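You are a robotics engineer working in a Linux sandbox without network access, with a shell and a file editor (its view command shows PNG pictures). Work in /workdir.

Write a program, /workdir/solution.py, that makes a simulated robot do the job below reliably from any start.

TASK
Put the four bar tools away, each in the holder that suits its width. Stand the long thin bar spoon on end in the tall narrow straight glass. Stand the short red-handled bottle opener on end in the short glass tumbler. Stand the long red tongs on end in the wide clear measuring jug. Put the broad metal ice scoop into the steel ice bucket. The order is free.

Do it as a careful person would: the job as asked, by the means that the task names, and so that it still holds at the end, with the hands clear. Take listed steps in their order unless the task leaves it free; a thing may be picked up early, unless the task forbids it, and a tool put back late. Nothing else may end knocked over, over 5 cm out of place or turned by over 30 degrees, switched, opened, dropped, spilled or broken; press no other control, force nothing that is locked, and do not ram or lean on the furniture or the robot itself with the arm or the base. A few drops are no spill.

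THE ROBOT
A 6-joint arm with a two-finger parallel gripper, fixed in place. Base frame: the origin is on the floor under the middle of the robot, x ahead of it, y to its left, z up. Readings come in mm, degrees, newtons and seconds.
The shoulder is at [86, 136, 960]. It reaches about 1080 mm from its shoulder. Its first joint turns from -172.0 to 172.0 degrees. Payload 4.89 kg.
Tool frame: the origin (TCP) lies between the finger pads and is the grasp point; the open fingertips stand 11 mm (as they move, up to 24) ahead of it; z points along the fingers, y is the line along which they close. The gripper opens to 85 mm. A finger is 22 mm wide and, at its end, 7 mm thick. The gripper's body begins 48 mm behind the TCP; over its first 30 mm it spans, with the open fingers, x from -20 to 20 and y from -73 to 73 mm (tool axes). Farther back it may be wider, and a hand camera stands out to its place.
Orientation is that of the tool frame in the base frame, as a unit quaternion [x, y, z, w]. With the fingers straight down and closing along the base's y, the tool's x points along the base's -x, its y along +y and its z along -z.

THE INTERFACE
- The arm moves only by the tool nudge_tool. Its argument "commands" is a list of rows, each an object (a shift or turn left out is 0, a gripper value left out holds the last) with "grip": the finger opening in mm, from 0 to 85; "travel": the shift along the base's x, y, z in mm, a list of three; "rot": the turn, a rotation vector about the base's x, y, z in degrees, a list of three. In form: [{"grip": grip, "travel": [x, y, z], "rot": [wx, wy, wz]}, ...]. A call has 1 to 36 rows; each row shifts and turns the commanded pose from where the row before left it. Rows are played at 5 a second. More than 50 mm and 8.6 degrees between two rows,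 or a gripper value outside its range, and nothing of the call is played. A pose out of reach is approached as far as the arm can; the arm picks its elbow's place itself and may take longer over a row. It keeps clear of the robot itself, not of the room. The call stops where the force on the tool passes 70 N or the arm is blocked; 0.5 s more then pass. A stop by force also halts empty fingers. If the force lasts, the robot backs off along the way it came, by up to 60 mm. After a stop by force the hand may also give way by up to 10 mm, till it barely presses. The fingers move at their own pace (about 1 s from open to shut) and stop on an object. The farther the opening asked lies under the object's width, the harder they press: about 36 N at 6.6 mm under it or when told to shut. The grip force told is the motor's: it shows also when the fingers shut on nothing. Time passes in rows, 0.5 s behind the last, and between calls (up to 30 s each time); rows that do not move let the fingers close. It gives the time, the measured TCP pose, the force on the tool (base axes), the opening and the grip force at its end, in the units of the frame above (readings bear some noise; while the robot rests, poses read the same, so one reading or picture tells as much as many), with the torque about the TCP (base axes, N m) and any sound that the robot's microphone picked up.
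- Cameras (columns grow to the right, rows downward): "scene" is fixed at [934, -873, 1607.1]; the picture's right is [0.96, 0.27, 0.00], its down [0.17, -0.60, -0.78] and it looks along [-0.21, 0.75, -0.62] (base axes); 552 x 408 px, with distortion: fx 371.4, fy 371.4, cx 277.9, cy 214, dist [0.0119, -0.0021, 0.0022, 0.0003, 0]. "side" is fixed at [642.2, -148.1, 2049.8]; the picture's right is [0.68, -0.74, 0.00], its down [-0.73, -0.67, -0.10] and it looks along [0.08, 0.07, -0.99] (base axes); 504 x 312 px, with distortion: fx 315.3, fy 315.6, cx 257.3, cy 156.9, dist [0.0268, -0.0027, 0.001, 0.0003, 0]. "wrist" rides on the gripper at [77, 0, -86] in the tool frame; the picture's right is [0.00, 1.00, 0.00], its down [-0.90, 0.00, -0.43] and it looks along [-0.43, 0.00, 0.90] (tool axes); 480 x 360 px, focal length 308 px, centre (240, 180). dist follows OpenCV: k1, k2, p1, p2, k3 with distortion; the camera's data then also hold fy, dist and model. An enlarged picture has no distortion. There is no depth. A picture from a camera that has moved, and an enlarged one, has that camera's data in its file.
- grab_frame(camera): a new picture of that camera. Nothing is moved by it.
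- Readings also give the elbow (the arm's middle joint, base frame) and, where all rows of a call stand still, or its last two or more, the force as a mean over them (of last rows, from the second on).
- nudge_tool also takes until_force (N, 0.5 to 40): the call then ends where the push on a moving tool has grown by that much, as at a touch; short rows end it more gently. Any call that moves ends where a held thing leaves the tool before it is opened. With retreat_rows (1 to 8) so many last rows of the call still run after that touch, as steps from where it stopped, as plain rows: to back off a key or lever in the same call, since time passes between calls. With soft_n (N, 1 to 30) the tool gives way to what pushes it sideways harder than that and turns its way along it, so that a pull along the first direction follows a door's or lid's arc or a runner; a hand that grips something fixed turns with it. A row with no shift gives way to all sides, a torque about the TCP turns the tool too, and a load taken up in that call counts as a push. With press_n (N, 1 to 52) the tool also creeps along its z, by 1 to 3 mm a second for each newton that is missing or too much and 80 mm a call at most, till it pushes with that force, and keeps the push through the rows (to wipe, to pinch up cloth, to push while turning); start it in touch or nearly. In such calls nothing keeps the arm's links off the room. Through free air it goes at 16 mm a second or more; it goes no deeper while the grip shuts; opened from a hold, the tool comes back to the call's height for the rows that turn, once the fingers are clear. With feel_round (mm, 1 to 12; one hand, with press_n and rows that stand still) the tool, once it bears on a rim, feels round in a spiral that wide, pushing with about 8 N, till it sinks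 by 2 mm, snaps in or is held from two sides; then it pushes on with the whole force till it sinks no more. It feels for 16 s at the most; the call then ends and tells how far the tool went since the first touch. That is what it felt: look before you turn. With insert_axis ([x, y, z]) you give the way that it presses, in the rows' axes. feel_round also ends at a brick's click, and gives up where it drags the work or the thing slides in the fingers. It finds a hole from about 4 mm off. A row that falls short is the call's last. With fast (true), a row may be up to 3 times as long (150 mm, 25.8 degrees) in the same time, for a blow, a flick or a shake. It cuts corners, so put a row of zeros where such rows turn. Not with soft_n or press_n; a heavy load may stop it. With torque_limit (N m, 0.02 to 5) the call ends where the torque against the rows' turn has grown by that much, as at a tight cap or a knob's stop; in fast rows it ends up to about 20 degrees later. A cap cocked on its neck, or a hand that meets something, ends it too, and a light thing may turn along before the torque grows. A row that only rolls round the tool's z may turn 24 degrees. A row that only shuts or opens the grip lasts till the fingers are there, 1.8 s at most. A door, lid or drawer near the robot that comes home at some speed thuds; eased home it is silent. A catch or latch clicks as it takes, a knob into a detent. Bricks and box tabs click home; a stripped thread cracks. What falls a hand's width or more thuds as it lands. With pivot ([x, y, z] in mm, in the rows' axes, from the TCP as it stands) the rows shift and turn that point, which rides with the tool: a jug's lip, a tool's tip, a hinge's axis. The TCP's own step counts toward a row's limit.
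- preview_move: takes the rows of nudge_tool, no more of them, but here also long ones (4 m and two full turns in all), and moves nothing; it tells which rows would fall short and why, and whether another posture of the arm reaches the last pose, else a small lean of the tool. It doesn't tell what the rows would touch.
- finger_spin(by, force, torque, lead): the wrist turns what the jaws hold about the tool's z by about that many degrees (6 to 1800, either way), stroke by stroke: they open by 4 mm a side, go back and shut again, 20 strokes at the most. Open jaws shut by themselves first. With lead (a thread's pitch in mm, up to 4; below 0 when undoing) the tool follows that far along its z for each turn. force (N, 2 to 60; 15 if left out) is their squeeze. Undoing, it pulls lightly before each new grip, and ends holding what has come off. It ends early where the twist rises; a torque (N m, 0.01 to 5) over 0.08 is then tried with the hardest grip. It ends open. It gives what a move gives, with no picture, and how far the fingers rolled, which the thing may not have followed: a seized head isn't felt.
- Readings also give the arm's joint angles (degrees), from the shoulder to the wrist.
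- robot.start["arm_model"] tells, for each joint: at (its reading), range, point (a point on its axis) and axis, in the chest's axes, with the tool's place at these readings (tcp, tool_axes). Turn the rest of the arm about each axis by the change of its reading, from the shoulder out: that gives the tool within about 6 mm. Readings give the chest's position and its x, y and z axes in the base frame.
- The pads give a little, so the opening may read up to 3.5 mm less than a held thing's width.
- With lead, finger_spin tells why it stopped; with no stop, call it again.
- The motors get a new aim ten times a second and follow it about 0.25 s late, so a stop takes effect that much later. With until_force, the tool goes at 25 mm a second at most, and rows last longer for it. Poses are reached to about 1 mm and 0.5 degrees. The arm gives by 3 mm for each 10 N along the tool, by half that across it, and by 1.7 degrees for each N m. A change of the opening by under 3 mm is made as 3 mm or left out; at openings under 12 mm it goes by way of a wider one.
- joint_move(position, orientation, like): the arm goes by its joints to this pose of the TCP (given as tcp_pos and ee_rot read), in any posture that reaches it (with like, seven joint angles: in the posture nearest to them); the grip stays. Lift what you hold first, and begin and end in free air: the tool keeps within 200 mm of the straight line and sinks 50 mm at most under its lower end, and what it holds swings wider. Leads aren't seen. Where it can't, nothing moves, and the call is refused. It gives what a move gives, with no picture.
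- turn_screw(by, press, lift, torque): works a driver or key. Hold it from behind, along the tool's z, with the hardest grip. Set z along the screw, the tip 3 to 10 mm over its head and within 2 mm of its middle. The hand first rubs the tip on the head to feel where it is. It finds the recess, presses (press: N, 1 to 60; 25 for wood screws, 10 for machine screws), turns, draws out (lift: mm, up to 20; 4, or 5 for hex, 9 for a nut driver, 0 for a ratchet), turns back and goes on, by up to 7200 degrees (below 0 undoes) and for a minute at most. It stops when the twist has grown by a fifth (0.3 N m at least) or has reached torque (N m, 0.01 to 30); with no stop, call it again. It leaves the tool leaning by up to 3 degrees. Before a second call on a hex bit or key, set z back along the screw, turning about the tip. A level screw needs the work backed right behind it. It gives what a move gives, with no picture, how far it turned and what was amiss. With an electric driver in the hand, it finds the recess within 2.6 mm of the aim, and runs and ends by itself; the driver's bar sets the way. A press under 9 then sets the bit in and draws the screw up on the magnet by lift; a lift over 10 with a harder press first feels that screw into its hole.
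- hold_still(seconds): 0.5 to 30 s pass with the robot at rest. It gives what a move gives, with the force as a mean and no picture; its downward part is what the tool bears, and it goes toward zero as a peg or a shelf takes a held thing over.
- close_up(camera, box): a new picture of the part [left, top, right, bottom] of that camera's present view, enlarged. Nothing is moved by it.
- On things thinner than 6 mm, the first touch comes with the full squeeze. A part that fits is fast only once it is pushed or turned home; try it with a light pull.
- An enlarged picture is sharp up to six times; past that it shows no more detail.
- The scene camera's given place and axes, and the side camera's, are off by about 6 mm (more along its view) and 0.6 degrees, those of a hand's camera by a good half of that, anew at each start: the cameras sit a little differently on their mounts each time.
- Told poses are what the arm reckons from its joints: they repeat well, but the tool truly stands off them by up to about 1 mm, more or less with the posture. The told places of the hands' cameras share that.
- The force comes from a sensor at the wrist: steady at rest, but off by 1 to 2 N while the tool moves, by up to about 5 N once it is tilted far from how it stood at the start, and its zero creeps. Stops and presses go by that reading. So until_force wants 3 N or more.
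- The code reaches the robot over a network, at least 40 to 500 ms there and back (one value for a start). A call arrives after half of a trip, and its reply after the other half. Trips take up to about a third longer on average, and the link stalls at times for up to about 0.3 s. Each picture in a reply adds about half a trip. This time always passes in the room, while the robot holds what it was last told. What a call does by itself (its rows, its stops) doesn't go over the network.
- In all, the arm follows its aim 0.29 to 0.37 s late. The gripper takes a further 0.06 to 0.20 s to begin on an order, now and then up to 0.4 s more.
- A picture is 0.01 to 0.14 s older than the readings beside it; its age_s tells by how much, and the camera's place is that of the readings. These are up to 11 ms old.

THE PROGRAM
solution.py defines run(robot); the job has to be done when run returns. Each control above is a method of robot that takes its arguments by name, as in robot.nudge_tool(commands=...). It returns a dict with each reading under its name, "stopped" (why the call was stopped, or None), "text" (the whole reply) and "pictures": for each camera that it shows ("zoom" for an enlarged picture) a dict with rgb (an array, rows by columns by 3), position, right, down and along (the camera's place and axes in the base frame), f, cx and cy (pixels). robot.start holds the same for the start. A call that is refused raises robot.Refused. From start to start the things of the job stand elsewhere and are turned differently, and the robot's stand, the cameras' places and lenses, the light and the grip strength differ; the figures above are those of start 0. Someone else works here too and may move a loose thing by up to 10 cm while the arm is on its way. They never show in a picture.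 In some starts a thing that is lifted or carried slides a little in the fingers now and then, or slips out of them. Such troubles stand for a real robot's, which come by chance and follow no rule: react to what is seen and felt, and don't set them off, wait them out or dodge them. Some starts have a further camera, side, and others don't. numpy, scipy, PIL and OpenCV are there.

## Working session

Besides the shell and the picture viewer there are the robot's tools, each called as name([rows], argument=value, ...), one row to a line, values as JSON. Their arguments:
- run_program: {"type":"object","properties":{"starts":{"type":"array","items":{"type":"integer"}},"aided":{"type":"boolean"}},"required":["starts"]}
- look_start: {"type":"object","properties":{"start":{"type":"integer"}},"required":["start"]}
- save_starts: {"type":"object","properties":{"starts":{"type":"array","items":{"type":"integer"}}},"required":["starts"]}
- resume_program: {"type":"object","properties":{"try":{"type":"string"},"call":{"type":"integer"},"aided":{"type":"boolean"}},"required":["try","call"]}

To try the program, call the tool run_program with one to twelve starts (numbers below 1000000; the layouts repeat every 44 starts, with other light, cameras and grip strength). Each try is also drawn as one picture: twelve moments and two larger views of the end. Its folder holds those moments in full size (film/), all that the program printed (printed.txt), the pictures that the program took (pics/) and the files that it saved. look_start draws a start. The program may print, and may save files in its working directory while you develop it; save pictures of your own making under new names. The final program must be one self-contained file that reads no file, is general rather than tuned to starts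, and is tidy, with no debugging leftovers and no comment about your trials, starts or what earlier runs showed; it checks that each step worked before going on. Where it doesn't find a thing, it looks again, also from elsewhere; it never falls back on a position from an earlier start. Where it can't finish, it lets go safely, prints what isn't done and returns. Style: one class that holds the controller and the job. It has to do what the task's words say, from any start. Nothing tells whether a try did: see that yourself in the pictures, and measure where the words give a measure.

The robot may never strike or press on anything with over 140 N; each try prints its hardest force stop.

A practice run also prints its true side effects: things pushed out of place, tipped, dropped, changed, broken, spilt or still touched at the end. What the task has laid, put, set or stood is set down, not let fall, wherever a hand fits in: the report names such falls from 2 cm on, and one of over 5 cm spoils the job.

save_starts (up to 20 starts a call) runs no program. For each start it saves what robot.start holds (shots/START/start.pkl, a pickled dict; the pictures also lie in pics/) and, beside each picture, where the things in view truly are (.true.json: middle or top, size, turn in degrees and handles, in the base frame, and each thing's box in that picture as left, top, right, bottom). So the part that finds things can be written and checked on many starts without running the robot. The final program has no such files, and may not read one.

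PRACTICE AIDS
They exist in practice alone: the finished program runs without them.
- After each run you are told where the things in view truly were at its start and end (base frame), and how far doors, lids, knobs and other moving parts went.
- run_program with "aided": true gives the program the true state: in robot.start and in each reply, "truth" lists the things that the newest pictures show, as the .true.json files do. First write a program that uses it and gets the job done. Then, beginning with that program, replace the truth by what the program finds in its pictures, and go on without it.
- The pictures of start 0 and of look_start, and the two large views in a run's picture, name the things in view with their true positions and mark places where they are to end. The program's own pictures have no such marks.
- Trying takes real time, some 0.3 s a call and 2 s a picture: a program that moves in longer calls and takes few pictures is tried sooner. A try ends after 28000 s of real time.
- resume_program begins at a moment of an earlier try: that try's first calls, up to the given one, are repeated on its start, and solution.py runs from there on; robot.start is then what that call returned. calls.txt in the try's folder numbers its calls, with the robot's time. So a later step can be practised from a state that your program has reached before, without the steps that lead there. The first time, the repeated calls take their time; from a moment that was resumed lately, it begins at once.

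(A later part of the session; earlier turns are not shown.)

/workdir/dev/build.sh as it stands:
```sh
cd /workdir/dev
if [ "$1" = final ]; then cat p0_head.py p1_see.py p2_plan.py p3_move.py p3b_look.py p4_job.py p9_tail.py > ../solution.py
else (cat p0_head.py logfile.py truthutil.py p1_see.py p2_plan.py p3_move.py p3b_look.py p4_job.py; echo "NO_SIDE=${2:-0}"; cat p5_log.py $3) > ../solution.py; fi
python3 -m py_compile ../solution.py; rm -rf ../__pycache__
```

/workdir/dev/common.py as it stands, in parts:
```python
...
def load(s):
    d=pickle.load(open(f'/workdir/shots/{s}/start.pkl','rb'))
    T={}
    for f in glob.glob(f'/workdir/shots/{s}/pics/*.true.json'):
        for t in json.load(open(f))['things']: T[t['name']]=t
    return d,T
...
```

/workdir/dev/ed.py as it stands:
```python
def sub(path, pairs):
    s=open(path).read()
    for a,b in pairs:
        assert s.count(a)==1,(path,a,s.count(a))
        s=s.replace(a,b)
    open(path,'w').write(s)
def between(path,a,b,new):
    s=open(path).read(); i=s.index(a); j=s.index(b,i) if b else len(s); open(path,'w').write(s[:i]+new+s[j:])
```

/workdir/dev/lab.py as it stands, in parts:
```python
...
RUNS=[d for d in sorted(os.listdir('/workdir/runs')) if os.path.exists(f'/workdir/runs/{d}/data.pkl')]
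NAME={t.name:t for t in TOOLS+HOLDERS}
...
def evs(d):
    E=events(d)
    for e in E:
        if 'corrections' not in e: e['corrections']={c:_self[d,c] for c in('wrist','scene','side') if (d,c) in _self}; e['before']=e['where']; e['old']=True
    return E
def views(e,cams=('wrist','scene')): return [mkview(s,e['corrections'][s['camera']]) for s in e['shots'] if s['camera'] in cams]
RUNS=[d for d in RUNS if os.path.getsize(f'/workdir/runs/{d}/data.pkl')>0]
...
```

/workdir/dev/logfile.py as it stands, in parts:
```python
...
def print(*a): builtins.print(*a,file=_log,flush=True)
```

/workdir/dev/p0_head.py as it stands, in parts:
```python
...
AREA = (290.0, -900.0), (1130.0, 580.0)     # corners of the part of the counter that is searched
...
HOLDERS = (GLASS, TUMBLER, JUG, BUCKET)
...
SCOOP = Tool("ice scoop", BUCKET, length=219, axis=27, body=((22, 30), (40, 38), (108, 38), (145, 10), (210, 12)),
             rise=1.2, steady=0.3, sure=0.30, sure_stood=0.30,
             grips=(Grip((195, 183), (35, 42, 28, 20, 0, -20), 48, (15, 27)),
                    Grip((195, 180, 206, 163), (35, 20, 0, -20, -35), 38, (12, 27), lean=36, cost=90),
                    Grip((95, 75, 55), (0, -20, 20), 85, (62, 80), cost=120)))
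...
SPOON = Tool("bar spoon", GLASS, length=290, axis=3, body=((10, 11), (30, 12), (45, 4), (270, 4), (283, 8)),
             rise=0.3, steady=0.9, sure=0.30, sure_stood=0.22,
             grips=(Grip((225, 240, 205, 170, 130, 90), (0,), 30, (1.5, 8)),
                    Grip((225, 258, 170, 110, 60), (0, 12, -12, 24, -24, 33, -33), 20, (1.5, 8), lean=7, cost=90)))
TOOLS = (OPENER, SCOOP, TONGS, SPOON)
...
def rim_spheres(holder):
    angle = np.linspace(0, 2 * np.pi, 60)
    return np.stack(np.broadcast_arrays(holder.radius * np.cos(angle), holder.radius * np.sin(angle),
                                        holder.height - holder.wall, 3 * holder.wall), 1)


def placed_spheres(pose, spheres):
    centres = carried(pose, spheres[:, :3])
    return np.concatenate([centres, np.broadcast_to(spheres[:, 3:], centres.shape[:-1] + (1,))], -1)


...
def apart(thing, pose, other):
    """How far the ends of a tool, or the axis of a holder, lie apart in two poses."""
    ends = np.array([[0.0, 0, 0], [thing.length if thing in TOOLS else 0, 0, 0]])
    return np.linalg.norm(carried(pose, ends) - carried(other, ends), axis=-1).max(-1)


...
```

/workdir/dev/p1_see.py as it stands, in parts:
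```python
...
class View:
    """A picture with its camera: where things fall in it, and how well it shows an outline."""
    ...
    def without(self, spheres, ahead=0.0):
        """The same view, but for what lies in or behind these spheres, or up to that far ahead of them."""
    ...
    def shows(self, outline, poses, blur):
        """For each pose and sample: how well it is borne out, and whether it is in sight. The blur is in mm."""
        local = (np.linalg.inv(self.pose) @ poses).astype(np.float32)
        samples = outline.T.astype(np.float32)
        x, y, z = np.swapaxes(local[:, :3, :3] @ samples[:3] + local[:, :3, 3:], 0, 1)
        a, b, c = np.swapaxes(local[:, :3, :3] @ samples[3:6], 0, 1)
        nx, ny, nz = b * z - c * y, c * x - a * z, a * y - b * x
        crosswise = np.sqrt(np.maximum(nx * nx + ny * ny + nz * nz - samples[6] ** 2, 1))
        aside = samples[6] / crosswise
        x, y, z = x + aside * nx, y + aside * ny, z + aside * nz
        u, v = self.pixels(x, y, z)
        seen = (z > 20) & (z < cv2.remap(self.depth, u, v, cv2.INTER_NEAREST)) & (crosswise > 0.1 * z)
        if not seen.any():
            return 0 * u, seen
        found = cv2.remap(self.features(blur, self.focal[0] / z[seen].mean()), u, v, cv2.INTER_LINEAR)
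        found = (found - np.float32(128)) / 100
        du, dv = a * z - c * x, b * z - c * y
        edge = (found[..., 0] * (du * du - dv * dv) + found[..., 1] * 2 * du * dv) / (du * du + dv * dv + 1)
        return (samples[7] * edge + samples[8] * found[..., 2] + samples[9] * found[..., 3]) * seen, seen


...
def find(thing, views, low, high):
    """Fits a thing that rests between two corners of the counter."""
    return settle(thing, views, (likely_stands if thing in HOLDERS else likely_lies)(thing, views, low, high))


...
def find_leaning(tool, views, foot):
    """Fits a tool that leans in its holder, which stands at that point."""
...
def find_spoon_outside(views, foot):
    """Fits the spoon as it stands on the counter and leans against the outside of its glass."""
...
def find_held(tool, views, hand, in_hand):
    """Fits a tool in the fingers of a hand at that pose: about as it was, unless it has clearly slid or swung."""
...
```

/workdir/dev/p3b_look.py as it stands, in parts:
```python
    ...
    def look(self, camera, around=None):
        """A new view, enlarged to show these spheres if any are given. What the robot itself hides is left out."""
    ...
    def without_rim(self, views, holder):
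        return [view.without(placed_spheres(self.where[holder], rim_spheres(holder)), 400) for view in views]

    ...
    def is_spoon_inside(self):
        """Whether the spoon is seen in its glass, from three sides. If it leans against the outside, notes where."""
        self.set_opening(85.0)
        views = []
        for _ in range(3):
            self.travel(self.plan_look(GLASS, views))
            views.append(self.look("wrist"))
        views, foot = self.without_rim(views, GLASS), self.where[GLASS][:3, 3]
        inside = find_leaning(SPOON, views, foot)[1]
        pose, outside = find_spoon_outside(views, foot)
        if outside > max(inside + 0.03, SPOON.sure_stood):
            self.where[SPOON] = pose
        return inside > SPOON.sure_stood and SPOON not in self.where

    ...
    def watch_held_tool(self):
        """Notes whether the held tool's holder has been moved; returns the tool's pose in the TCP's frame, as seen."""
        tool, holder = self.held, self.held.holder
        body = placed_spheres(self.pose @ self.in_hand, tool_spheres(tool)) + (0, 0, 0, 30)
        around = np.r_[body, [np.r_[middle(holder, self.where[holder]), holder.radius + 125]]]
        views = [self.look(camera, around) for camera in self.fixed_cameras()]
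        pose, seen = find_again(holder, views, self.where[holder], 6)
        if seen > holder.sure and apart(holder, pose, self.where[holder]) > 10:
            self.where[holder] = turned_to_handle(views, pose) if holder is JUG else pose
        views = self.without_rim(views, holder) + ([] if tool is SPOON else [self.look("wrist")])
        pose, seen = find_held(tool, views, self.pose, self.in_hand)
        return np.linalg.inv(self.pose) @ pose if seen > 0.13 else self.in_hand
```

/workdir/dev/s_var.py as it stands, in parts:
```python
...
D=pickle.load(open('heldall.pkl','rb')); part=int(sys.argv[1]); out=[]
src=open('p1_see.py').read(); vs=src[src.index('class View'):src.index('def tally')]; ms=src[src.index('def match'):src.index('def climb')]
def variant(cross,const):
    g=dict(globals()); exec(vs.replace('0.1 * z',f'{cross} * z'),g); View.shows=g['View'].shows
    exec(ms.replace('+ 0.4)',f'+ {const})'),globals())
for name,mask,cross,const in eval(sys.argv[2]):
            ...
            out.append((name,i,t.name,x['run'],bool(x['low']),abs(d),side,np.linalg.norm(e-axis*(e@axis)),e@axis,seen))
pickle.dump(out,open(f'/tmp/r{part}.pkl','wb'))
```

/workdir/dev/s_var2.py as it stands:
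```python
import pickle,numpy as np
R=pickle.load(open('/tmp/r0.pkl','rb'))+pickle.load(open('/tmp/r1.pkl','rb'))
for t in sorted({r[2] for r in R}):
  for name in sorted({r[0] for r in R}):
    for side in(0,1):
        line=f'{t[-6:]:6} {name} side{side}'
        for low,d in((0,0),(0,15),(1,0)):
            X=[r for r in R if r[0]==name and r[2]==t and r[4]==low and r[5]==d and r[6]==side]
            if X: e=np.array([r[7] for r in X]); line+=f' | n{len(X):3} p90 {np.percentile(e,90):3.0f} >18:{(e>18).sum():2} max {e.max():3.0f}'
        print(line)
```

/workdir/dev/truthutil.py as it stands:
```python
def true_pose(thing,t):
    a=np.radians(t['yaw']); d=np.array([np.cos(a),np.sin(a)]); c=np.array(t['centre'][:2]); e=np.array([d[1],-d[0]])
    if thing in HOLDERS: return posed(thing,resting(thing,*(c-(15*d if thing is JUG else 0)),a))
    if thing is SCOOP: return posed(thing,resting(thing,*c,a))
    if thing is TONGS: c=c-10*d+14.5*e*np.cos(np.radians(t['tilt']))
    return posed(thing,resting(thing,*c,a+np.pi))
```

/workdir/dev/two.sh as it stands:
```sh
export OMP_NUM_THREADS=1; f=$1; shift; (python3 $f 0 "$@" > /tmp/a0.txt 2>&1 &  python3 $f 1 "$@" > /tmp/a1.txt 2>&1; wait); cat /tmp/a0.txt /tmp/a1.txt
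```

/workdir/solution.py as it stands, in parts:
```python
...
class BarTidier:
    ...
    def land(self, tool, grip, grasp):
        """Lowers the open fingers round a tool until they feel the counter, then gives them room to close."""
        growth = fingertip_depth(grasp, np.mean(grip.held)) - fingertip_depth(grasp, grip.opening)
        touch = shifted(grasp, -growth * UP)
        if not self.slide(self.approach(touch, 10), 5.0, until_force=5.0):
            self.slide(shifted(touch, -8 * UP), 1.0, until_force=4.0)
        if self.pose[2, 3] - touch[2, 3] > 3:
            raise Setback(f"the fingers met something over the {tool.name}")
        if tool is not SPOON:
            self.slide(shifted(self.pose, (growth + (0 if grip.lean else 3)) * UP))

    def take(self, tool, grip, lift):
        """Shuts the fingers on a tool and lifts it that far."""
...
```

```bash
cd /workdir/dev; sed -i "s/exec(ms.replace('+ 0.4)',f'+ {const})'),globals())/import lab; exec(ms.replace('+ 0.4)',f'+ {const})'),lab.__dict__)/" s_var.py; time sh two.sh s_var.py "[('A .1',0,.1,.4),('C .25 mask',1,.25,.4),('D .25 nomask',0,.25,.4),('E .35 mask',1,.35,.4),('F .25 mask 1.2',1,.25,1.2)]" pener,scoop,tongs; python3 s_var2.py
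```

```text
opener A .1 side0 | n 29 p90   7 >18: 0 max   9 | n 29 p90  16 >18: 3 max  51 | n 17 p90  11 >18: 1 max  59
opener A .1 side1 | n 29 p90   8 >18: 1 max  20 | n 29 p90  15 >18: 3 max  52 | n 17 p90  29 >18: 2 max  61
opener C .25 mask side0 | n 29 p90   7 >18: 0 max   9 | n 29 p90   8 >18: 1 max  44 | n 17 p90  11 >18: 0 max  14
opener C .25 mask side1 | n 29 p90   9 >18: 1 max  18 | n 29 p90  11 >18: 2 max  33 | n 17 p90   9 >18: 0 max  12
opener D .25 nomask side0 | n 29 p90   8 >18: 0 max   9 | n 29 p90   9 >18: 2 max  34 | n 17 p90   9 >18: 0 max  13
opener D .25 nomask side1 | n 29 p90   9 >18: 1 max  18 | n 29 p90  31 >18: 4 max  53 | n 17 p90  10 >18: 0 max  12
opener E .35 mask side0 | n 29 p90   7 >18: 0 max   9 | n 29 p90   8 >18: 0 max  10 | n 17 p90   9 >18: 0 max  14
opener E .35 mask side1 | n 29 p90   8 >18: 1 max  28 | n 29 p90   9 >18: 2 max  33 | n 17 p90   9 >18: 0 max  14
opener F .25 mask 1.2 side0 | n 29 p90   6 >18: 0 max   8 | n 29 p90  14 >18: 3 max  51 | n 17 p90  10 >18: 0 max  13
opener F .25 mask 1.2 side1 | n 29 p90   8 >18: 1 max  20 | n 29 p90  21 >18: 4 max  52 | n 17 p90  10 >18: 0 max  12
 scoop A .1 side0 | n 56 p90   4 >18: 0 max  16 | n 56 p90  13 >18: 2 max  83
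 scoop A .1 side1 | n 56 p90   4 >18: 0 max  11 | n 56 p90   6 >18: 0 max  17
 scoop C .25 mask side0 | n 56 p90   4 >18: 1 max  20 | n 56 p90   5 >18: 1 max  21
 scoop C .25 mask side1 | n 56 p90   4 >18: 1 max  21 | n 56 p90   7 >18: 1 max  21
 scoop D .25 nomask side0 | n 56 p90   4 >18: 1 max  20 | n 56 p90   8 >18: 2 max  50
 scoop D .25 nomask side1 | n 56 p90   4 >18: 0 max   9 | n 56 p90   6 >18: 1 max  22
 scoop E .35 mask side0 | n 56 p90   4 >18: 1 max  21 | n 56 p90   5 >18: 1 max  20
 scoop E .35 mask side1 | n 56 p90   4 >18: 1 max  20 | n 56 p90   6 >18: 3 max  26
 scoop F .25 mask 1.2 side0 | n 56 p90   4 >18: 1 max  20 | n 56 p90   6 >18: 0 max  15
 scoop F .25 mask 1.2 side1 | n 56 p90   4 >18: 1 max  22 | n 56 p90   6 >18: 1 max  20
tongs  A .1 side0 | n 31 p90   4 >18: 0 max   7 | n 31 p90   4 >18: 0 max   8 | n 15 p90   5 >18: 0 max  10
tongs  A .1 side1 | n 31 p90   4 >18: 0 max   7 | n 31 p90   4 >18: 0 max   8 | n 15 p90   4 >18: 0 max   6
tongs  C .25 mask side0 | n 31 p90   4 >18: 0 max   7 | n 31 p90   3 >18: 0 max   8 | n 15 p90   4 >18: 0 max   5
tongs  C .25 mask side1 | n 31 p90   3 >18: 0 max   7 | n 31 p90   4 >18: 0 max   8 | n 15 p90   4 >18: 0 max   6
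tongs  D .25 nomask side0 | n 31 p90   4 >18: 0 max   7 | n 31 p90   3 >18: 0 max   8 | n 15 p90   5 >18: 0 max  10
tongs  D .25 nomask side1 | n 31 p90   4 >18: 0 max   7 | n 31 p90   3 >18: 0 max   8 | n 15 p90   5 >18: 0 max   6
tongs  E .35 mask side0 | n 31 p90   4 >18: 0 max   7 | n 31 p90   3 >18: 0 max   8 | n 15 p90   4 >18: 0 max   4
tongs  E .35 mask side1 | n 31 p90   3 >18: 0 max   7 | n 31 p90   4 >18: 0 max   8 | n 15 p90   4 >18: 0 max   5
tongs  F .25 mask 1.2 side0 | n 31 p90   4 >18: 0 max   8 | n 31 p90   4 >18: 0 max   7 | n 15 p90   5 >18: 0 max  10
tongs  F .25 mask 1.2 side1 | n 31 p90   3 >18: 0 max   7 | n 31 p90   4 >18: 0 max   7 | n 15 p90   4 >18: 0 max   6
real	3m23.105s
user	6m35.813s
sys	0m5.556s
```

```bash
cd /workdir/dev; sh two.sh s_var.py "[('A .1',0,.1,.4),('C .25',1,.25,.4)]" spoon; python3 s_var2.py; cat > s_x.py <<'E'
from lab import *
import lab
part=int(sys.argv[1]); src=open('p1_see.py').read(); vs=src[src.index('class View'):src.index('def tally')]
def variant(cross):
    g=dict(globals()); exec(vs.replace('0.1 * z',f'{cross} * z'),g); View.shows=g['View'].shows
out=[]
for d in [r for r in RUNS if r[:3] in('018','027','030')][part::2]:
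    first=True
    for e in evs(d):
        for cross in(.1,.25):
            variant(cross)
            if e['tag']=='after':
                t=NAME[e['tool']]; H=e['where'][t.holder.name]
                if t is SPOON and d[:3]=='018': continue
                V=views(e,('wrist',))[-3:] if t is SPOON else views(e,('wrist',))[-1:] if t is SCOOP else views(e)[:2]
                V=[v.without(placed_spheres(H,rim_spheres(t.holder)),400) for v in V]
                a=find_leaning(t,V,H[:3,3])[1]; z=e['truth'][t.name]['centre'][2]
                kind='empty' if z<880 else 'out' if t is SPOON and z<997 else 'in'
                out.append((t.name+' '+kind,cross,a))
                if t is SPOON: b=find_spoon_outside(V,H[:3,3])[1]; out+= [('spoon outfit '+kind,cross,b),('spoon diff '+kind,cross,b-a)]
            if e['tag']=='survey' and first and d[:3]!='027':
                V=views(e,('wrist',))[:15]
                for t in TOOLS+HOLDERS:
                    T=true_pose(t,e['truth'][t.name]); p,s=find(t,V,*AREA); out+=[('find '+t.name,cross,s),('err '+t.name,cross,apart(t,p,T))]
                    if t in TOOLS and t is not SCOOP:
                        H=e['where'][t.holder.name]; out.append(('survey empty '+t.name,cross,find_leaning(t,[v.without(placed_spheres(H,rim_spheres(t.holder)),400) for v in V],H[:3,3])[1]))
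        if e['tag']=='survey': first=False
pickle.dump(out,open(f'/tmp/r{part}.pkl','wb'))
E
time sh two.sh s_x.py; python3 - <<'E'
import pickle,numpy as np
R=pickle.load(open('/tmp/r0.pkl','rb'))+pickle.load(open('/tmp/r1.pkl','rb'))
for k in sorted({r[0] for r in R}):
    print(f'{k:30}',*[(len(x),np.round([min(x),np.median(x),max(x)],2).tolist()) for c in(.1,.25) for x in [[float(r[2]) for r in R if r[0]==k and r[1]==c]]])
E
```

```text
 spoon A .1 side0 | n103 p90   8 >18: 2 max  51 | n103 p90  11 >18: 8 max  68 | n 61 p90   8 >18: 1 max  49
 spoon A .1 side1 | n 58 p90   5 >18: 0 max   9 | n 58 p90   7 >18: 0 max   9 | n 32 p90   7 >18: 1 max  47
 spoon C .25 side0 | n103 p90   7 >18: 2 max  51 | n103 p90  11 >18:10 max  68 | n 61 p90  10 >18: 3 max  55
 spoon C .25 side1 | n 58 p90   6 >18: 0 max   9 | n 58 p90   7 >18: 0 max   9 | n 32 p90   7 >18: 1 max  47
bar spoon empty                (12, [0.1, 0.16, 0.2]) (12, [0.13, 0.16, 0.22])
bar spoon in                   (21, [0.28, 0.33, 0.38]) (21, [0.28, 0.33, 0.38])
bar spoon out                  (15, [0.15, 0.22, 0.28]) (15, [0.15, 0.22, 0.28])
bottle opener in               (14, [0.45, 0.55, 0.63]) (14, [0.44, 0.54, 0.63])
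err bar spoon                  (14, [0.96, 1.97, 5.94]) (14, [0.96, 1.97, 5.94])
err bottle opener              (14, [0.59, 2.22, 3.82]) (14, [0.59, 2.22, 3.82])
err ice bucket                 (14, [0.56, 1.88, 2.9]) (14, [0.56, 1.89, 2.9])
err ice scoop                  (14, [1.29, 2.96, 4.34]) (14, [0.8, 2.96, 4.6])
err measuring jug              (14, [0.52, 1.59, 3.64]) (14, [0.41, 1.59, 3.45])
err tall glass                 (14, [0.35, 2.45, 3.88]) (14, [0.35, 2.47, 3.88])
err tongs                      (14, [0.98, 1.75, 4.21]) (14, [0.98, 1.85, 4.61])
err tumbler                    (14, [0.42, 1.52, 2.99]) (14, [0.42, 1.52, 2.99])
find bar spoon                 (14, [0.44, 0.56, 0.63]) (14, [0.44, 0.56, 0.63])
find bottle opener             (14, [0.56, 0.7, 0.76]) (14, [0.56, 0.7, 0.76])
find ice bucket                (14, [0.32, 0.37, 0.4]) (14, [0.32, 0.37, 0.4])
find ice scoop                 (14, [0.42, 0.47, 0.52]) (14, [0.42, 0.47, 0.52])
find measuring jug             (14, [0.39, 0.48, 0.51]) (14, [0.39, 0.48, 0.51])
find tall glass                (14, [0.37, 0.46, 0.55]) (14, [0.37, 0.46, 0.54])
find tongs                     (14, [0.6, 0.66, 0.69]) (14, [0.6, 0.67, 0.69])
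find tumbler                   (14, [0.37, 0.49, 0.53]) (14, [0.37, 0.49, 0.53])
ice scoop in                   (14, [0.37, 0.46, 0.5]) (14, [0.37, 0.46, 0.5])
spoon diff empty               (12, [-0.01, 0.02, 0.08]) (12, [-0.01, 0.01, 0.05])
spoon diff in                  (21, [-0.2, -0.14, -0.06]) (21, [-0.21, -0.13, -0.06])
spoon diff out                 (15, [0.03, 0.13, 0.27]) (15, [0.03, 0.13, 0.25])
spoon outfit empty             (12, [0.13, 0.17, 0.22]) (12, [0.13, 0.17, 0.22])
spoon outfit in                (21, [0.14, 0.19, 0.26]) (21, [0.15, 0.18, 0.28])
spoon outfit out               (15, [0.24, 0.31, 0.44]) (15, [0.24, 0.31, 0.44])
survey empty bar spoon         (14, [0.1, 0.13, 0.19]) (14, [0.1, 0.12, 0.19])
survey empty bottle opener     (14, [0.13, 0.16, 0.21]) (14, [0.11, 0.19, 0.26])
survey empty tongs             (14, [0.1, 0.11, 0.13]) (14, [0.09, 0.11, 0.14])
tongs in                       (14, [0.43, 0.51, 0.59]) (14, [0.42, 0.52, 0.59])
real	3m50.940s
user	7m32.017s
sys	0m0.723s
```

```bash
cd /workdir/dev; cat > /tmp/e1.py <<'E'
from ed import *
sub('p1_see.py',[('crosswise > 0.1 * z','crosswise > 0.25 * z')])
sub('p0_head.py',[('sure=0.30, sure_stood=0.22','sure=0.30, sure_stood=0.24')])
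sub('p3b_look.py',[('max(inside + 0.03, SPOON.sure_stood)','max(inside, SPOON.sure_stood)'),
('''        views = self.without_rim(views, holder) + ([] if tool is SPOON else [self.look("wrist")])
        pose, seen = find_held(tool, views, self.pose, self.in_hand)
''','''        if tool is not SPOON:
            views.append(self.look("wrist"))
        pose, seen = find_held(tool, self.without_rim(views, holder), self.pose, self.in_hand)
''')])
E
PYTHONPATH=. python3 /tmp/e1.py; sh build.sh final; cd ..; awk 'length>120{print FILENAME": "FNR": "length}' solution.py; python3 -m pyflakes solution.py 2>&1 | head; python3 - <<'E'
import re,ast
s=open('/workdir/solution.py').read()
names=set(re.findall(r'def (\w+)',s))|set(re.findall(r'^([A-Z_]+) =',s,re.M))
print([n for n in names if len(re.findall(r'\b'+n+r'\b',s))<2], len(s.splitlines()))
E
cp solution.py dev/final_v3.py; rm -rf __pycache__ dev/__pycache__
```

```text
python3.13: No module named pyflakes
[] 1364
```

run_program(starts=[254,177,178,179,180,185,186,187,189,191,194,206])

```text
start 254: the program ran to its end; ended at 509 s after 240 calls; force stops 0; side effects: none; picture: runs/031_start254/film.png
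truly, at the start (base frame, mm): bar spoon middle [622.0, -343.0, 854.0], turned 74.0 degrees; tall glass middle [906.0, -388.0, 925.0], turned 15.0 degrees; bottle opener middle [475.0, 41.0, 862.0], turned -105.0 degrees; tumbler middle [722.0, -116.0, 896.0], turned 98.0 degrees; tongs middle [648.0, 128.0, 865.0], turned 77.0 degrees; measuring jug middle [871.0, 50.0, 922.0], turned 175.0 degrees; ice scoop middle [707.0, 463.0, 871.0], turned -84.0 degrees; ice bucket middle [890.0, 451.0, 945.0], turned 83.0 degrees
truly, at the end (base frame, mm): bar spoon middle [884.0, -373.0, 1000.0], turned -31.0 degrees; tall glass middle [906.0, -388.0, 925.0], turned 15.0 degrees; bottle opener middle [724.0, -108.0, 923.0], turned -106.0 degrees; tumbler middle [722.0, -116.0, 896.0], turned 98.0 degrees; tongs middle [846.0, 59.0, 985.0], turned -33.0 degrees; measuring jug middle [872.0, 50.0, 922.0], turned 175.0 degrees; ice scoop middle [859.0, 446.0, 949.0], turned -174.0 degrees; ice bucket middle [890.0, 451.0, 945.0], turned 84.0 degrees; sugar syrup pump middle [1069.0, -150.0, 1040.0], slid to -0.0 (shut 0.0, open 18.0); lime cordial pump middle [1069.0, -300.0, 1040.0], slid to -0.0 (shut 0.0, open 18.0); sugar syrup jar middle [1090.0, -150.0, 932.0], turned -90.0 degrees; lime cordial jar middle [1090.0, -300.0, 932.0], turned -90.0 degrees; gantry curacao push bar middle [1074.0, 80.0, 1019.0], slid to -0.0 (shut 0.0, open 12.0)
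truly, parts that move: ice bucket handle turns from 93 (shut) to -93 (open) degrees: 93 at the start, 93 to 93 on the way, 93 at the end; sugar syrup pump slides from 0 (shut) to 18 (open) mm: -0 at the start, -0 to -0 on the way, -0 at the end; lime cordial pump slides from 0 (shut) to 18 (open) mm: -0 at the start, -0 to -0 on the way, -0 at the end; gantry curacao push bar slides from 0 (shut) to 12 (open) mm: -0 at the start, -0 to -0 on the way, -0 at the end; gantry gin push bar slides from 0 (shut) to 12 (open) mm: -0 at the start, -0 to -0 on the way, -0 at the end; gantry whisky push bar slides from 0 (shut) to 12 (open) mm: -0 at the start, -0 to -0 on the way, -0 at the end
Setback: the bottle opener slipped out of the fingers.

start 177: the program ran to its end; ended at 453 s after 244 calls; force stops 0; side effects: none; picture: runs/031_start177/film.png
truly, at the start (base frame, mm): bar spoon middle [472.0, -359.0, 854.0], turned 93.0 degrees; tall glass middle [752.0, -441.0, 925.0], turned 127.0 degrees; bottle opener middle [665.0, -249.0, 862.0], turned -129.0 degrees; tumbler middle [889.0, -319.0, 896.0], turned -29.0 degrees; tongs middle [597.0, 40.0, 865.0], turned 53.0 degrees; measuring jug middle [957.0, -93.0, 922.0], turned 104.0 degrees; ice scoop middle [578.0, 289.0, 871.0], turned -74.0 degrees; ice bucket middle [906.0, 343.0, 945.0], turned -126.0 degrees
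truly, at the end (base frame, mm): bar spoon middle [765.0, -463.0, 1000.0], turned 118.0 degrees; tall glass middle [752.0, -441.0, 925.0], turned 127.0 degrees; bottle opener middle [897.0, -322.0, 923.0], turned 169.0 degrees; tumbler middle [889.0, -319.0, 896.0], turned -29.0 degrees; tongs middle [920.0, -114.0, 986.0], turned -7.0 degrees; measuring jug middle [957.0, -93.0, 922.0], turned 104.0 degrees; ice scoop middle [871.0, 337.0, 951.0], turned -178.0 degrees; ice bucket middle [905.0, 343.0, 945.0], turned -126.0 degrees; sponge middle [740.0, -670.0, 866.0]
truly, parts that move: ice bucket handle turns from 93 (shut) to -93 (open) degrees: 93 at the start, 93 to 93 on the way, 93 at the end; sugar syrup pump slides from 0 (shut) to 18 (open) mm: -0 at the start, -0 to -0 on the way, -0 at the end; lime cordial pump slides from 0 (shut) to 18 (open) mm: -0 at the start, -0 to -0 on the way, -0 at the end; gantry curacao push bar slides from 0 (shut) to 12 (open) mm: -0 at the start, -0 to -0 on the way, -0 at the end; gantry gin push bar slides from 0 (shut) to 12 (open) mm: -0 at the start, -0 to -0 on the way, -0 at the end; gantry whisky push bar slides from 0 (shut) to 12 (open) mm: -0 at the start, -0 to -0 on the way, -0 at the end; bar power switch turns from 0 (shut) to 90 (open) degrees: 90 at the start, 90 to 90 on the way, 90 at the end
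Setback: the tongs slipped out of the fingers.

start 178: the program ran to its end; ended at 448 s after 243 calls; force stops 0; side effects: none; picture: runs/031_start178/film.png
truly, at the start (base frame, mm): bar spoon middle [574.0, -350.0, 854.0], turned -144.0 degrees; tall glass middle [823.0, -313.0, 925.0], turned 90.0 degrees; bottle opener middle [551.0, -35.0, 862.0], turned -35.0 degrees; tumbler middle [922.0, -319.0, 896.0], turned -177.0 degrees; tongs middle [429.0, 265.0, 865.0], turned -60.0 degrees; measuring jug middle [807.0, -50.0, 922.0], turned 138.0 degrees; ice scoop middle [602.0, 324.0, 871.0], turned -85.0 degrees; ice bucket middle [783.0, 393.0, 945.0], turned -1.0 degrees
truly, at the end (base frame, mm): bar spoon middle [837.0, -335.0, 1000.0], turned 126.0 degrees; tall glass middle [823.0, -313.0, 925.0], turned 90.0 degrees; bottle opener middle [929.0, -315.0, 923.0], turned -168.0 degrees; tumbler middle [922.0, -319.0, 896.0], turned -177.0 degrees; tongs middle [797.0, -97.0, 987.0], turned 32.0 degrees; measuring jug middle [807.0, -51.0, 922.0], turned 138.0 degrees; ice scoop middle [752.0, 380.0, 950.0], turned -178.0 degrees; ice bucket middle [782.0, 393.0, 945.0], turned -1.0 degrees; lime cordial pump middle [1069.0, -350.0, 1040.0], slid to -0.0 (shut 0.0, open 18.0)
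truly, parts that move: ice bucket handle turns from 93 (shut) to -93 (open) degrees: 93 at the start, 93 to 93 on the way, 93 at the end; lime cordial pump slides from 0 (shut) to 18 (open) mm: -0 at the start, -0 to -0 on the way, -0 at the end; sugar syrup pump slides from 0 (shut) to 18 (open) mm: -0 at the start, -0 to -0 on the way, -0 at the end; gantry curacao push bar slides from 0 (shut) to 12 (open) mm: -0 at the start, -0 to -0 on the way, -0 at the end; gantry gin push bar slides from 0 (shut) to 12 (open) mm: -0 at the start, -0 to -0 on the way, -0 at the end; gantry whisky push bar slides from 0 (shut) to 12 (open) mm: -0 at the start, -0 to -0 on the way, -0 at the end; bar power switch turns from 0 (shut) to 90 (open) degrees: 90 at the start, 90 to 90 on the way, 90 at the end
Setback: the bottle opener slipped out of the fingers.

start 179: the program ran to its end; ended at 450 s after 211 calls; force stops 0; side effects: none; picture: runs/031_start179/film.png
truly, at the start (base frame, mm): bar spoon middle [543.0, -410.0, 854.0], turned 25.0 degrees; tall glass middle [800.0, -407.0, 925.0], turned 148.0 degrees; bottle opener middle [457.0, -77.0, 862.0], turned -12.0 degrees; tumbler middle [972.0, -202.0, 896.0], turned 179.0 degrees; tongs middle [658.0, -143.0, 865.0], turned -92.0 degrees; measuring jug middle [925.0, -43.0, 922.0], turned -54.0 degrees; ice scoop middle [554.0, 252.0, 871.0], turned -80.0 degrees; ice bucket middle [928.0, 246.0, 945.0], turned -49.0 degrees
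truly, at the end (base frame, mm): bar spoon middle [813.0, -429.0, 999.0], turned 121.0 degrees; tall glass middle [800.0, -407.0, 925.0], turned 148.0 degrees; bottle opener middle [959.0, -200.0, 921.0], turned 9.0 degrees; tumbler middle [972.0, -202.0, 896.0], turned 179.0 degrees; tongs middle [875.0, -19.0, 986.0], turned -27.0 degrees; measuring jug middle [925.0, -43.0, 922.0], turned -53.0 degrees; ice scoop middle [895.0, 238.0, 950.0], turned -172.0 degrees; ice bucket middle [928.0, 246.0, 945.0], turned -49.0 degrees; sponge middle [690.0, -670.0, 866.0]; lime cordial pump middle [1069.0, -350.0, 1040.0], slid to -0.0 (shut 0.0, open 18.0); sugar syrup pump middle [1069.0, -200.0, 1040.0], slid to -0.0 (shut 0.0, open 18.0)
truly, parts that move: ice bucket handle turns from 93 (shut) to -93 (open) degrees: 93 at the start, 93 to 93 on the way, 93 at the end; bar power switch turns from 0 (shut) to 90 (open) degrees: 90 at the start, 90 to 90 on the way, 90 at the end; sugar syrup pump slides from 0 (shut) to 18 (open) mm: -0 at the start, -0 to -0 on the way, -0 at the end; lime cordial pump slides from 0 (shut) to 18 (open) mm: -0 at the start, -0 to -0 on the way, -0 at the end; gantry curacao push bar slides from 0 (shut) to 12 (open) mm: -0 at the start, -0 to -0 on the way, -0 at the end; gantry whisky push bar slides from 0 (shut) to 12 (open) mm: -0 at the start, -0 to -0 on the way, -0 at the end; gantry gin push bar slides from 0 (shut) to 12 (open) mm: -0 at the start, -0 to -0 on the way, -0 at the end

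start 180: the program ran to its end; ended at 694 s after 330 calls; force stops 0; side effects: none; picture: runs/031_start180/film.png
truly, at the start (base frame, mm): bar spoon middle [416.0, -278.0, 854.0], turned 98.0 degrees; tall glass middle [916.0, -288.0, 925.0], turned 54.0 degrees; bottle opener middle [565.0, -252.0, 862.0], turned -155.0 degrees; tumbler middle [615.0, -407.0, 896.0], turned 78.0 degrees; tongs middle [618.0, 17.0, 865.0], turned 44.0 degrees; measuring jug middle [934.0, -27.0, 922.0], turned -118.0 degrees; ice scoop middle [554.0, 265.0, 871.0], turned -173.0 degrees; ice bucket middle [920.0, 396.0, 945.0], turned 79.0 degrees
truly, at the end (base frame, mm): bar spoon middle [888.0, -287.0, 1007.0], turned -3.0 degrees; tall glass middle [916.0, -288.0, 925.0], turned 54.0 degrees; bottle opener middle [607.0, -410.0, 923.0], turned 38.0 degrees; tumbler middle [615.0, -407.0, 896.0], turned 78.0 degrees; tongs middle [900.0, -23.0, 987.0], turned -2.0 degrees; measuring jug middle [934.0, -27.0, 922.0], turned -118.0 degrees; ice scoop middle [884.0, 396.0, 951.0], turned 179.0 degrees; ice bucket middle [920.0, 396.0, 945.0], turned 79.0 degrees; lime cordial pump middle [1069.0, -350.0, 1040.0], slid to -0.0 (shut 0.0, open 18.0); sugar syrup pump middle [1069.0, -200.0, 1040.0], slid to -0.0 (shut 0.0, open 18.0); lime cordial jar middle [1090.0, -350.0, 932.0], turned -90.0 degrees; sugar syrup jar middle [1090.0, -200.0, 932.0], turned -90.0 degrees; sponge middle [690.0, -670.0, 866.0]; lime middle [944.0, -766.0, 873.0]
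truly, parts that move: sugar syrup pump slides from 0 (shut) to 18 (open) mm: -0 at the start, -0 to -0 on the way, -0 at the end; lime cordial pump slides from 0 (shut) to 18 (open) mm: -0 at the start, -0 to -0 on the way, -0 at the end; ice bucket handle turns from 93 (shut) to -93 (open) degrees: 93 at the start, 93 to 93 on the way, 93 at the end; gantry gin push bar slides from 0 (shut) to 12 (open) mm: -0 at the start, -0 to -0 on the way, -0 at the end; gantry whisky push bar slides from 0 (shut) to 12 (open) mm: -0 at the start, -0 to -0 on the way, -0 at the end; gantry curacao push bar slides from 0 (shut) to 12 (open) mm: -0 at the start, -0 to -0 on the way, -0 at the end; bar power switch turns from 0 (shut) to 90 (open) degrees: 90 at the start, 90 to 90 on the way, 90 at the end
Setback: the ice scoop slipped out of the fingers.
Setback: the tongs is not where it was seen.
Setback: the bar spoon slipped out of the fingers.

start 185: the program ran to its end; ended at 380 s after 195 calls; force stops 0; side effects: none; picture: runs/031_start185/film.png
truly, at the start (base frame, mm): bar spoon middle [759.0, -423.0, 854.0], turned 142.0 degrees; tall glass middle [982.0, -396.0, 925.0], turned -107.0 degrees; bottle opener middle [580.0, -169.0, 862.0], turned 10.0 degrees; tumbler middle [859.0, -175.0, 896.0], turned -77.0 degrees; tongs middle [476.0, 26.0, 865.0], turned 64.0 degrees; measuring jug middle [890.0, 32.0, 922.0], turned -102.0 degrees; ice scoop middle [490.0, 281.0, 871.0], turned -55.0 degrees; ice bucket middle [906.0, 295.0, 945.0], turned -148.0 degrees
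truly, at the end (base frame, mm): bar spoon middle [955.0, -395.0, 999.0], turned -7.0 degrees; tall glass middle [982.0, -396.0, 925.0], turned -107.0 degrees; bottle opener middle [860.0, -167.0, 923.0], turned -102.0 degrees; tumbler middle [859.0, -175.0, 896.0], turned -77.0 degrees; tongs middle [857.0, 60.0, 987.0], turned -31.0 degrees; measuring jug middle [890.0, 33.0, 922.0], turned -101.0 degrees; ice scoop middle [924.0, 340.0, 962.0], turned 75.0 degrees; ice bucket middle [906.0, 295.0, 945.0], turned -148.0 degrees; sugar syrup pump middle [1119.0, -200.0, 1040.0], slid to -0.0 (shut 0.0, open 18.0); lime cordial pump middle [1119.0, -350.0, 1040.0], slid to -0.0 (shut 0.0, open 18.0); sugar syrup jar middle [1140.0, -200.0, 932.0], turned -90.0 degrees; lime cordial jar middle [1140.0, -350.0, 932.0], turned -90.0 degrees; gantry curacao push bar middle [1124.0, 30.0, 1019.0], slid to -0.0 (shut 0.0, open 12.0)
truly, parts that move: ice bucket handle turns from 93 (shut) to -93 (open) degrees: 93 at the start, 93 to 93 on the way, 93 at the end; bar power switch turns from 0 (shut) to 90 (open) degrees: 90 at the start, 90 to 90 on the way, 90 at the end; sugar syrup pump slides from 0 (shut) to 18 (open) mm: -0 at the start, -0 to -0 on the way, -0 at the end; lime cordial pump slides from 0 (shut) to 18 (open) mm: -0 at the start, -0 to -0 on the way, -0 at the end; gantry curacao push bar slides from 0 (shut) to 12 (open) mm: -0 at the start, -0 to -0 on the way, -0 at the end; gantry whisky push bar slides from 0 (shut) to 12 (open) mm: -0 at the start, -0 to -0 on the way, -0 at the end; gantry gin push bar slides from 0 (shut) to 12 (open) mm: -0 at the start, -0 to -0 on the way, -0 at the end

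start 186: the program ran to its end; ended at 832 s after 429 calls; force stops 0; side effects: none; picture: runs/031_start186/film.png
truly, at the start (base frame, mm): bar spoon middle [643.0, -214.0, 854.0], turned -107.0 degrees; tall glass middle [766.0, -345.0, 925.0], turned 94.0 degrees; bottle opener middle [635.0, 88.0, 862.0], turned 70.0 degrees; tumbler middle [887.0, -270.0, 896.0], turned 86.0 degrees; tongs middle [788.0, 222.0, 865.0], turned -105.0 degrees; measuring jug middle [1059.0, 249.0, 922.0], turned 1.0 degrees; ice scoop middle [560.0, 406.0, 871.0], turned 16.0 degrees; ice bucket middle [857.0, 475.0, 945.0], turned -173.0 degrees
truly, at the end (base frame, mm): bar spoon middle [779.0, -368.0, 999.0], turned 119.0 degrees; tall glass middle [766.0, -345.0, 925.0], turned 94.0 degrees; bottle opener middle [896.0, -271.0, 923.0], turned 159.0 degrees; tumbler middle [887.0, -270.0, 896.0], turned 86.0 degrees; tongs middle [1012.0, 226.0, 987.0], turned 1.0 degrees; measuring jug middle [1067.0, 246.0, 922.0], turned 2.0 degrees; ice scoop middle [821.0, 477.0, 952.0], turned 180.0 degrees; ice bucket middle [857.0, 475.0, 945.0], turned -173.0 degrees
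truly, parts that move: ice bucket handle turns from 93 (shut) to -93 (open) degrees: 93 at the start, 93 to 93 on the way, 93 at the end; lime cordial pump slides from 0 (shut) to 18 (open) mm: -0 at the start, -0 to -0 on the way, -0 at the end; sugar syrup pump slides from 0 (shut) to 18 (open) mm: -0 at the start, -0 to -0 on the way, -0 at the end; gantry whisky push bar slides from 0 (shut) to 12 (open) mm: -0 at the start, -0 to -0 on the way, -0 at the end; gantry gin push bar slides from 0 (shut) to 12 (open) mm: -0 at the start, -0 to -0 on the way, -0 at the end; gantry curacao push bar slides from 0 (shut) to 12 (open) mm: -0 at the start, -0 to -0 on the way, -0 at the end; bar power switch turns from 0 (shut) to 90 (open) degrees: 90 at the start, 90 to 90 on the way, 90 at the end
Setback: the tongs slipped out of the fingers.
Setback: the ice scoop slipped out of the fingers.
Setback: the bar spoon slipped out of the fingers.
Setback: the bar spoon slipped out of the fingers.
Setback: the bar spoon is not where it was seen.

start 187: the program ran to its end; ended at 379 s after 205 calls; force stops 0; side effects: none; picture: runs/031_start187/film.png
truly, at the start (base frame, mm): bar spoon middle [560.0, -328.0, 854.0], turned -9.0 degrees; tall glass middle [746.0, -235.0, 925.0], turned -140.0 degrees; bottle opener middle [725.0, -99.0, 862.0], turned 131.0 degrees; tumbler middle [929.0, -213.0, 896.0], turned 133.0 degrees; tongs middle [453.0, -111.0, 865.0], turned 84.0 degrees; measuring jug middle [938.0, 38.0, 922.0], turned -49.0 degrees; ice scoop middle [514.0, 170.0, 871.0], turned -29.0 degrees; ice bucket middle [829.0, 439.0, 945.0], turned -7.0 degrees
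truly, at the end (base frame, mm): bar spoon middle [758.0, -258.0, 999.0], turned 122.0 degrees; tall glass middle [746.0, -235.0, 925.0], turned -140.0 degrees; bottle opener middle [917.0, -209.0, 921.0], turned -12.0 degrees; tumbler middle [929.0, -213.0, 896.0], turned 134.0 degrees; tongs middle [886.0, 44.0, 986.0], turned -5.0 degrees; measuring jug middle [938.0, 38.0, 922.0], turned -49.0 degrees; ice scoop middle [800.0, 420.0, 951.0], turned -152.0 degrees; ice bucket middle [829.0, 439.0, 945.0], turned -7.0 degrees
truly, parts that move: ice bucket handle turns from 93 (shut) to -93 (open) degrees: 93 at the start, 93 to 93 on the way, 93 at the end; sugar syrup pump slides from 0 (shut) to 18 (open) mm: -0 at the start, -0 to -0 on the way, -0 at the end; lime cordial pump slides from 0 (shut) to 18 (open) mm: -0 at the start, -0 to -0 on the way, -0 at the end; gantry curacao push bar slides from 0 (shut) to 12 (open) mm: -0 at the start, -0 to -0 on the way, -0 at the end; bar power switch turns from 0 (shut) to 90 (open) degrees: 90 at the start, 90 to 90 on the way, 90 at the end; gantry gin push bar slides from 0 (shut) to 12 (open) mm: -0 at the start, -0 to -0 on the way, -0 at the end; gantry whisky push bar slides from 0 (shut) to 12 (open) mm: -0 at the start, -0 to -0 on the way, -0 at the end
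Setback: the arm did not arrive (None).

start 189: the program ran to its end; ended at 445 s after 237 calls; force stops 0; side effects: none; picture: runs/031_start189/film.png
truly, at the start (base frame, mm): bar spoon middle [624.0, -412.0, 854.0], turned 89.0 degrees; tall glass middle [797.0, -350.0, 925.0], turned 82.0 degrees; bottle opener middle [488.0, -174.0, 862.0], turned 19.0 degrees; tumbler middle [903.0, -238.0, 896.0], turned 119.0 degrees; tongs middle [528.0, -16.0, 865.0], turned -172.0 degrees; measuring jug middle [875.0, -74.0, 922.0], turned -22.0 degrees; ice scoop middle [557.0, 374.0, 871.0], turned -136.0 degrees; ice bucket middle [838.0, 323.0, 945.0], turned 141.0 degrees
truly, at the end (base frame, mm): bar spoon middle [810.0, -372.0, 1000.0], turned 121.0 degrees; tall glass middle [797.0, -350.0, 925.0], turned 82.0 degrees; bottle opener middle [891.0, -236.0, 920.0], turned -6.0 degrees; tumbler middle [903.0, -238.0, 896.0], turned 119.0 degrees; tongs middle [823.0, -55.0, 987.0], turned -31.0 degrees; measuring jug middle [875.0, -74.0, 922.0], turned -22.0 degrees; ice scoop middle [804.0, 321.0, 950.0], turned 177.0 degrees; ice bucket middle [838.0, 323.0, 945.0], turned 141.0 degrees
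truly, parts that move: ice bucket handle turns from 93 (shut) to -93 (open) degrees: 93 at the start, 93 to 93 on the way, 93 at the end; bar power switch turns from 0 (shut) to 90 (open) degrees: 90 at the start, 90 to 90 on the way, 90 at the end; sugar syrup pump slides from 0 (shut) to 18 (open) mm: -0 at the start, -0 to -0 on the way, -0 at the end; lime cordial pump slides from 0 (shut) to 18 (open) mm: -0 at the start, -0 to -0 on the way, -0 at the end; gantry curacao push bar slides from 0 (shut) to 12 (open) mm: -0 at the start, -0 to -0 on the way, -0 at the end; gantry whisky push bar slides from 0 (shut) to 12 (open) mm: -0 at the start, -0 to -0 on the way, -0 at the end; gantry gin push bar slides from 0 (shut) to 12 (open) mm: -0 at the start, -0 to -0 on the way, -0 at the end
Setback: the bottle opener is not where it was seen.

start 191: the program ran to its end; ended at 388 s after 203 calls; force stops 0; side effects: none; picture: runs/031_start191/film.png
truly, at the start (base frame, mm): bar spoon middle [489.0, -245.0, 854.0], turned 46.0 degrees; tall glass middle [889.0, -300.0, 925.0], turned -114.0 degrees; bottle opener middle [491.0, -11.0, 862.0], turned 104.0 degrees; tumbler middle [961.0, -28.0, 896.0], turned -2.0 degrees; tongs middle [549.0, 134.0, 865.0], turned 8.0 degrees; measuring jug middle [730.0, -43.0, 922.0], turned -145.0 degrees; ice scoop middle [663.0, 287.0, 871.0], turned -162.0 degrees; ice bucket middle [926.0, 354.0, 945.0], turned 135.0 degrees
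truly, at the end (base frame, mm): bar spoon middle [915.0, -302.0, 1000.0], turned 180.0 degrees; tall glass middle [889.0, -300.0, 925.0], turned -114.0 degrees; bottle opener middle [953.0, -37.0, 920.0], turned 53.0 degrees; tumbler middle [961.0, -28.0, 896.0], turned -2.0 degrees; tongs middle [756.0, -73.0, 986.0], turned 126.0 degrees; measuring jug middle [730.0, -42.0, 922.0], turned -145.0 degrees; ice scoop middle [893.0, 358.0, 951.0], turned 165.0 degrees; ice bucket middle [926.0, 354.0, 945.0], turned 135.0 degrees; lime cordial pump middle [1119.0, -350.0, 1040.0], slid to -0.0 (shut 0.0, open 18.0); sugar syrup pump middle [1119.0, -200.0, 1040.0], slid to -0.0 (shut 0.0, open 18.0)
truly, parts that move: ice bucket handle turns from 93 (shut) to -93 (open) degrees: 93 at the start, 93 to 93 on the way, 93 at the end; bar power switch turns from 0 (shut) to 90 (open) degrees: 90 at the start, 90 to 90 on the way, 90 at the end; gantry curacao push bar slides from 0 (shut) to 12 (open) mm: -0 at the start, -0 to -0 on the way, -0 at the end; sugar syrup pump slides from 0 (shut) to 18 (open) mm: -0 at the start, -0 to -0 on the way, -0 at the end; gantry whisky push bar slides from 0 (shut) to 12 (open) mm: -0 at the start, -0 to -0 on the way, -0 at the end; lime cordial pump slides from 0 (shut) to 18 (open) mm: -0 at the start, -0 to -0 on the way, -0 at the end; gantry gin push bar slides from 0 (shut) to 12 (open) mm: -0 at the start, -0 to -0 on the way, -0 at the end

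start 194: the program ran to its end; ended at 662 s after 328 calls; force stops 0; side effects: none; picture: runs/031_start194/film.png
truly, at the start (base frame, mm): bar spoon middle [564.0, -434.0, 854.0], turned 69.0 degrees; tall glass middle [835.0, -444.0, 925.0], turned 15.0 degrees; bottle opener middle [651.0, -208.0, 862.0], turned 105.0 degrees; tumbler middle [768.0, -265.0, 896.0], turned 173.0 degrees; tongs middle [574.0, 95.0, 865.0], turned 6.0 degrees; measuring jug middle [861.0, -31.0, 922.0], turned -123.0 degrees; ice scoop middle [567.0, 389.0, 871.0], turned 179.0 degrees; ice bucket middle [963.0, 374.0, 945.0], turned 3.0 degrees
truly, at the end (base frame, mm): bar spoon middle [861.0, -446.0, 1000.0], turned 175.0 degrees; tall glass middle [835.0, -444.0, 925.0], turned 15.0 degrees; bottle opener middle [769.0, -273.0, 923.0], turned 95.0 degrees; tumbler middle [768.0, -265.0, 896.0], turned 173.0 degrees; tongs middle [870.0, -62.0, 987.0], turned 118.0 degrees; measuring jug middle [861.0, -32.0, 922.0], turned -123.0 degrees; ice scoop middle [930.0, 368.0, 950.0], turned -172.0 degrees; ice bucket middle [962.0, 374.0, 945.0], turned 3.0 degrees; lime cordial pump middle [1069.0, -350.0, 1040.0], slid to -0.0 (shut 0.0, open 18.0); sugar syrup pump middle [1069.0, -200.0, 1040.0], slid to -0.0 (shut 0.0, open 18.0); lime cordial jar middle [1090.0, -350.0, 932.0], turned -90.0 degrees; sugar syrup jar middle [1090.0, -200.0, 932.0], turned -90.0 degrees
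truly, parts that move: ice bucket handle turns from 93 (shut) to -93 (open) degrees: 93 at the start, 93 to 93 on the way, 93 at the end; sugar syrup pump slides from 0 (shut) to 18 (open) mm: -0 at the start, -0 to -0 on the way, -0 at the end; lime cordial pump slides from 0 (shut) to 18 (open) mm: -0 at the start, -0 to -0 on the way, -0 at the end; bar power switch turns from 0 (shut) to 90 (open) degrees: 90 at the start, 90 to 90 on the way, 90 at the end; gantry curacao push bar slides from 0 (shut) to 12 (open) mm: -0 at the start, -0 to -0 on the way, -0 at the end; gantry gin push bar slides from 0 (shut) to 12 (open) mm: -0 at the start, -0 to -0 on the way, -0 at the end; gantry whisky push bar slides from 0 (shut) to 12 (open) mm: -0 at the start, -0 to -0 on the way, -0 at the end
Setback: the bottle opener slipped out of the fingers.
Setback: the fingers met something over the tongs.
Setback: the bar spoon slipped out of the fingers.

start 206: the program ran to its end; ended at 431 s after 241 calls; force stops 0; side effects: none; picture: runs/031_start206/film.png
truly, at the start (base frame, mm): bar spoon middle [372.0, -592.0, 854.0], turned -59.0 degrees; tall glass middle [542.0, -648.0, 925.0], turned -142.0 degrees; bottle opener middle [448.0, -257.0, 862.0], turned 34.0 degrees; tumbler middle [588.0, -240.0, 896.0], turned 29.0 degrees; tongs middle [421.0, -79.0, 865.0], turned -149.0 degrees; measuring jug middle [802.0, -283.0, 922.0], turned 11.0 degrees; ice scoop middle [380.0, 141.0, 871.0], turned -76.0 degrees; ice bucket middle [908.0, 147.0, 945.0], turned 16.0 degrees
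truly, at the end (base frame, mm): bar spoon middle [542.0, -674.0, 999.0], turned 90.0 degrees; tall glass middle [542.0, -648.0, 925.0], turned -142.0 degrees; bottle opener middle [582.0, -245.0, 923.0], turned 42.0 degrees; tumbler middle [588.0, -240.0, 896.0], turned 29.0 degrees; tongs middle [828.0, -274.0, 987.0], turned -148.0 degrees; measuring jug middle [802.0, -283.0, 922.0], turned 11.0 degrees; ice scoop middle [876.0, 137.0, 950.0], turned -170.0 degrees; ice bucket middle [908.0, 147.0, 945.0], turned 16.0 degrees
truly, parts that move: ice bucket handle turns from 93 (shut) to -93 (open) degrees: 93 at the start, 93 to 93 on the way, 93 at the end; gantry gin push bar slides from 0 (shut) to 12 (open) mm: -0 at the start, -0 to -0 on the way, -0 at the end; gantry whisky push bar slides from 0 (shut) to 12 (open) mm: -0 at the start, -0 to -0 on the way, -0 at the end; gantry curacao push bar slides from 0 (shut) to 12 (open) mm: -0 at the start, -0 to -0 on the way, -0 at the end; sugar syrup pump slides from 0 (shut) to 18 (open) mm: -0 at the start, -0 to -0 on the way, -0 at the end; lime cordial pump slides from 0 (shut) to 18 (open) mm: -0 at the start, -0 to -0 on the way, -0 at the end; bar power switch turns from 0 (shut) to 90 (open) degrees: 90 at the start, 90 to 90 on the way, 90 at the end
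Setback: the tongs slipped out of the fingers.
```

```bash
cd /workdir/dev; python3 - <<'E'
import cv2,numpy as np
ims=[cv2.imread(f'/workdir/runs/031_start{s}/film.png') for s in (185,186)]
print(ims[0].shape)
h=ims[0].shape[0]
cv2.imwrite('m.png',np.vstack([i[int(h*.56):] for i in ims]))
E
cat ../runs/031_start187/printed.txt; ls ../runs/031_start187
```

```text
(1000, 1280, 3)
Setback: the arm did not arrive (None).
calls.txt
film
film.png
pics
printed.txt
solution.py
```

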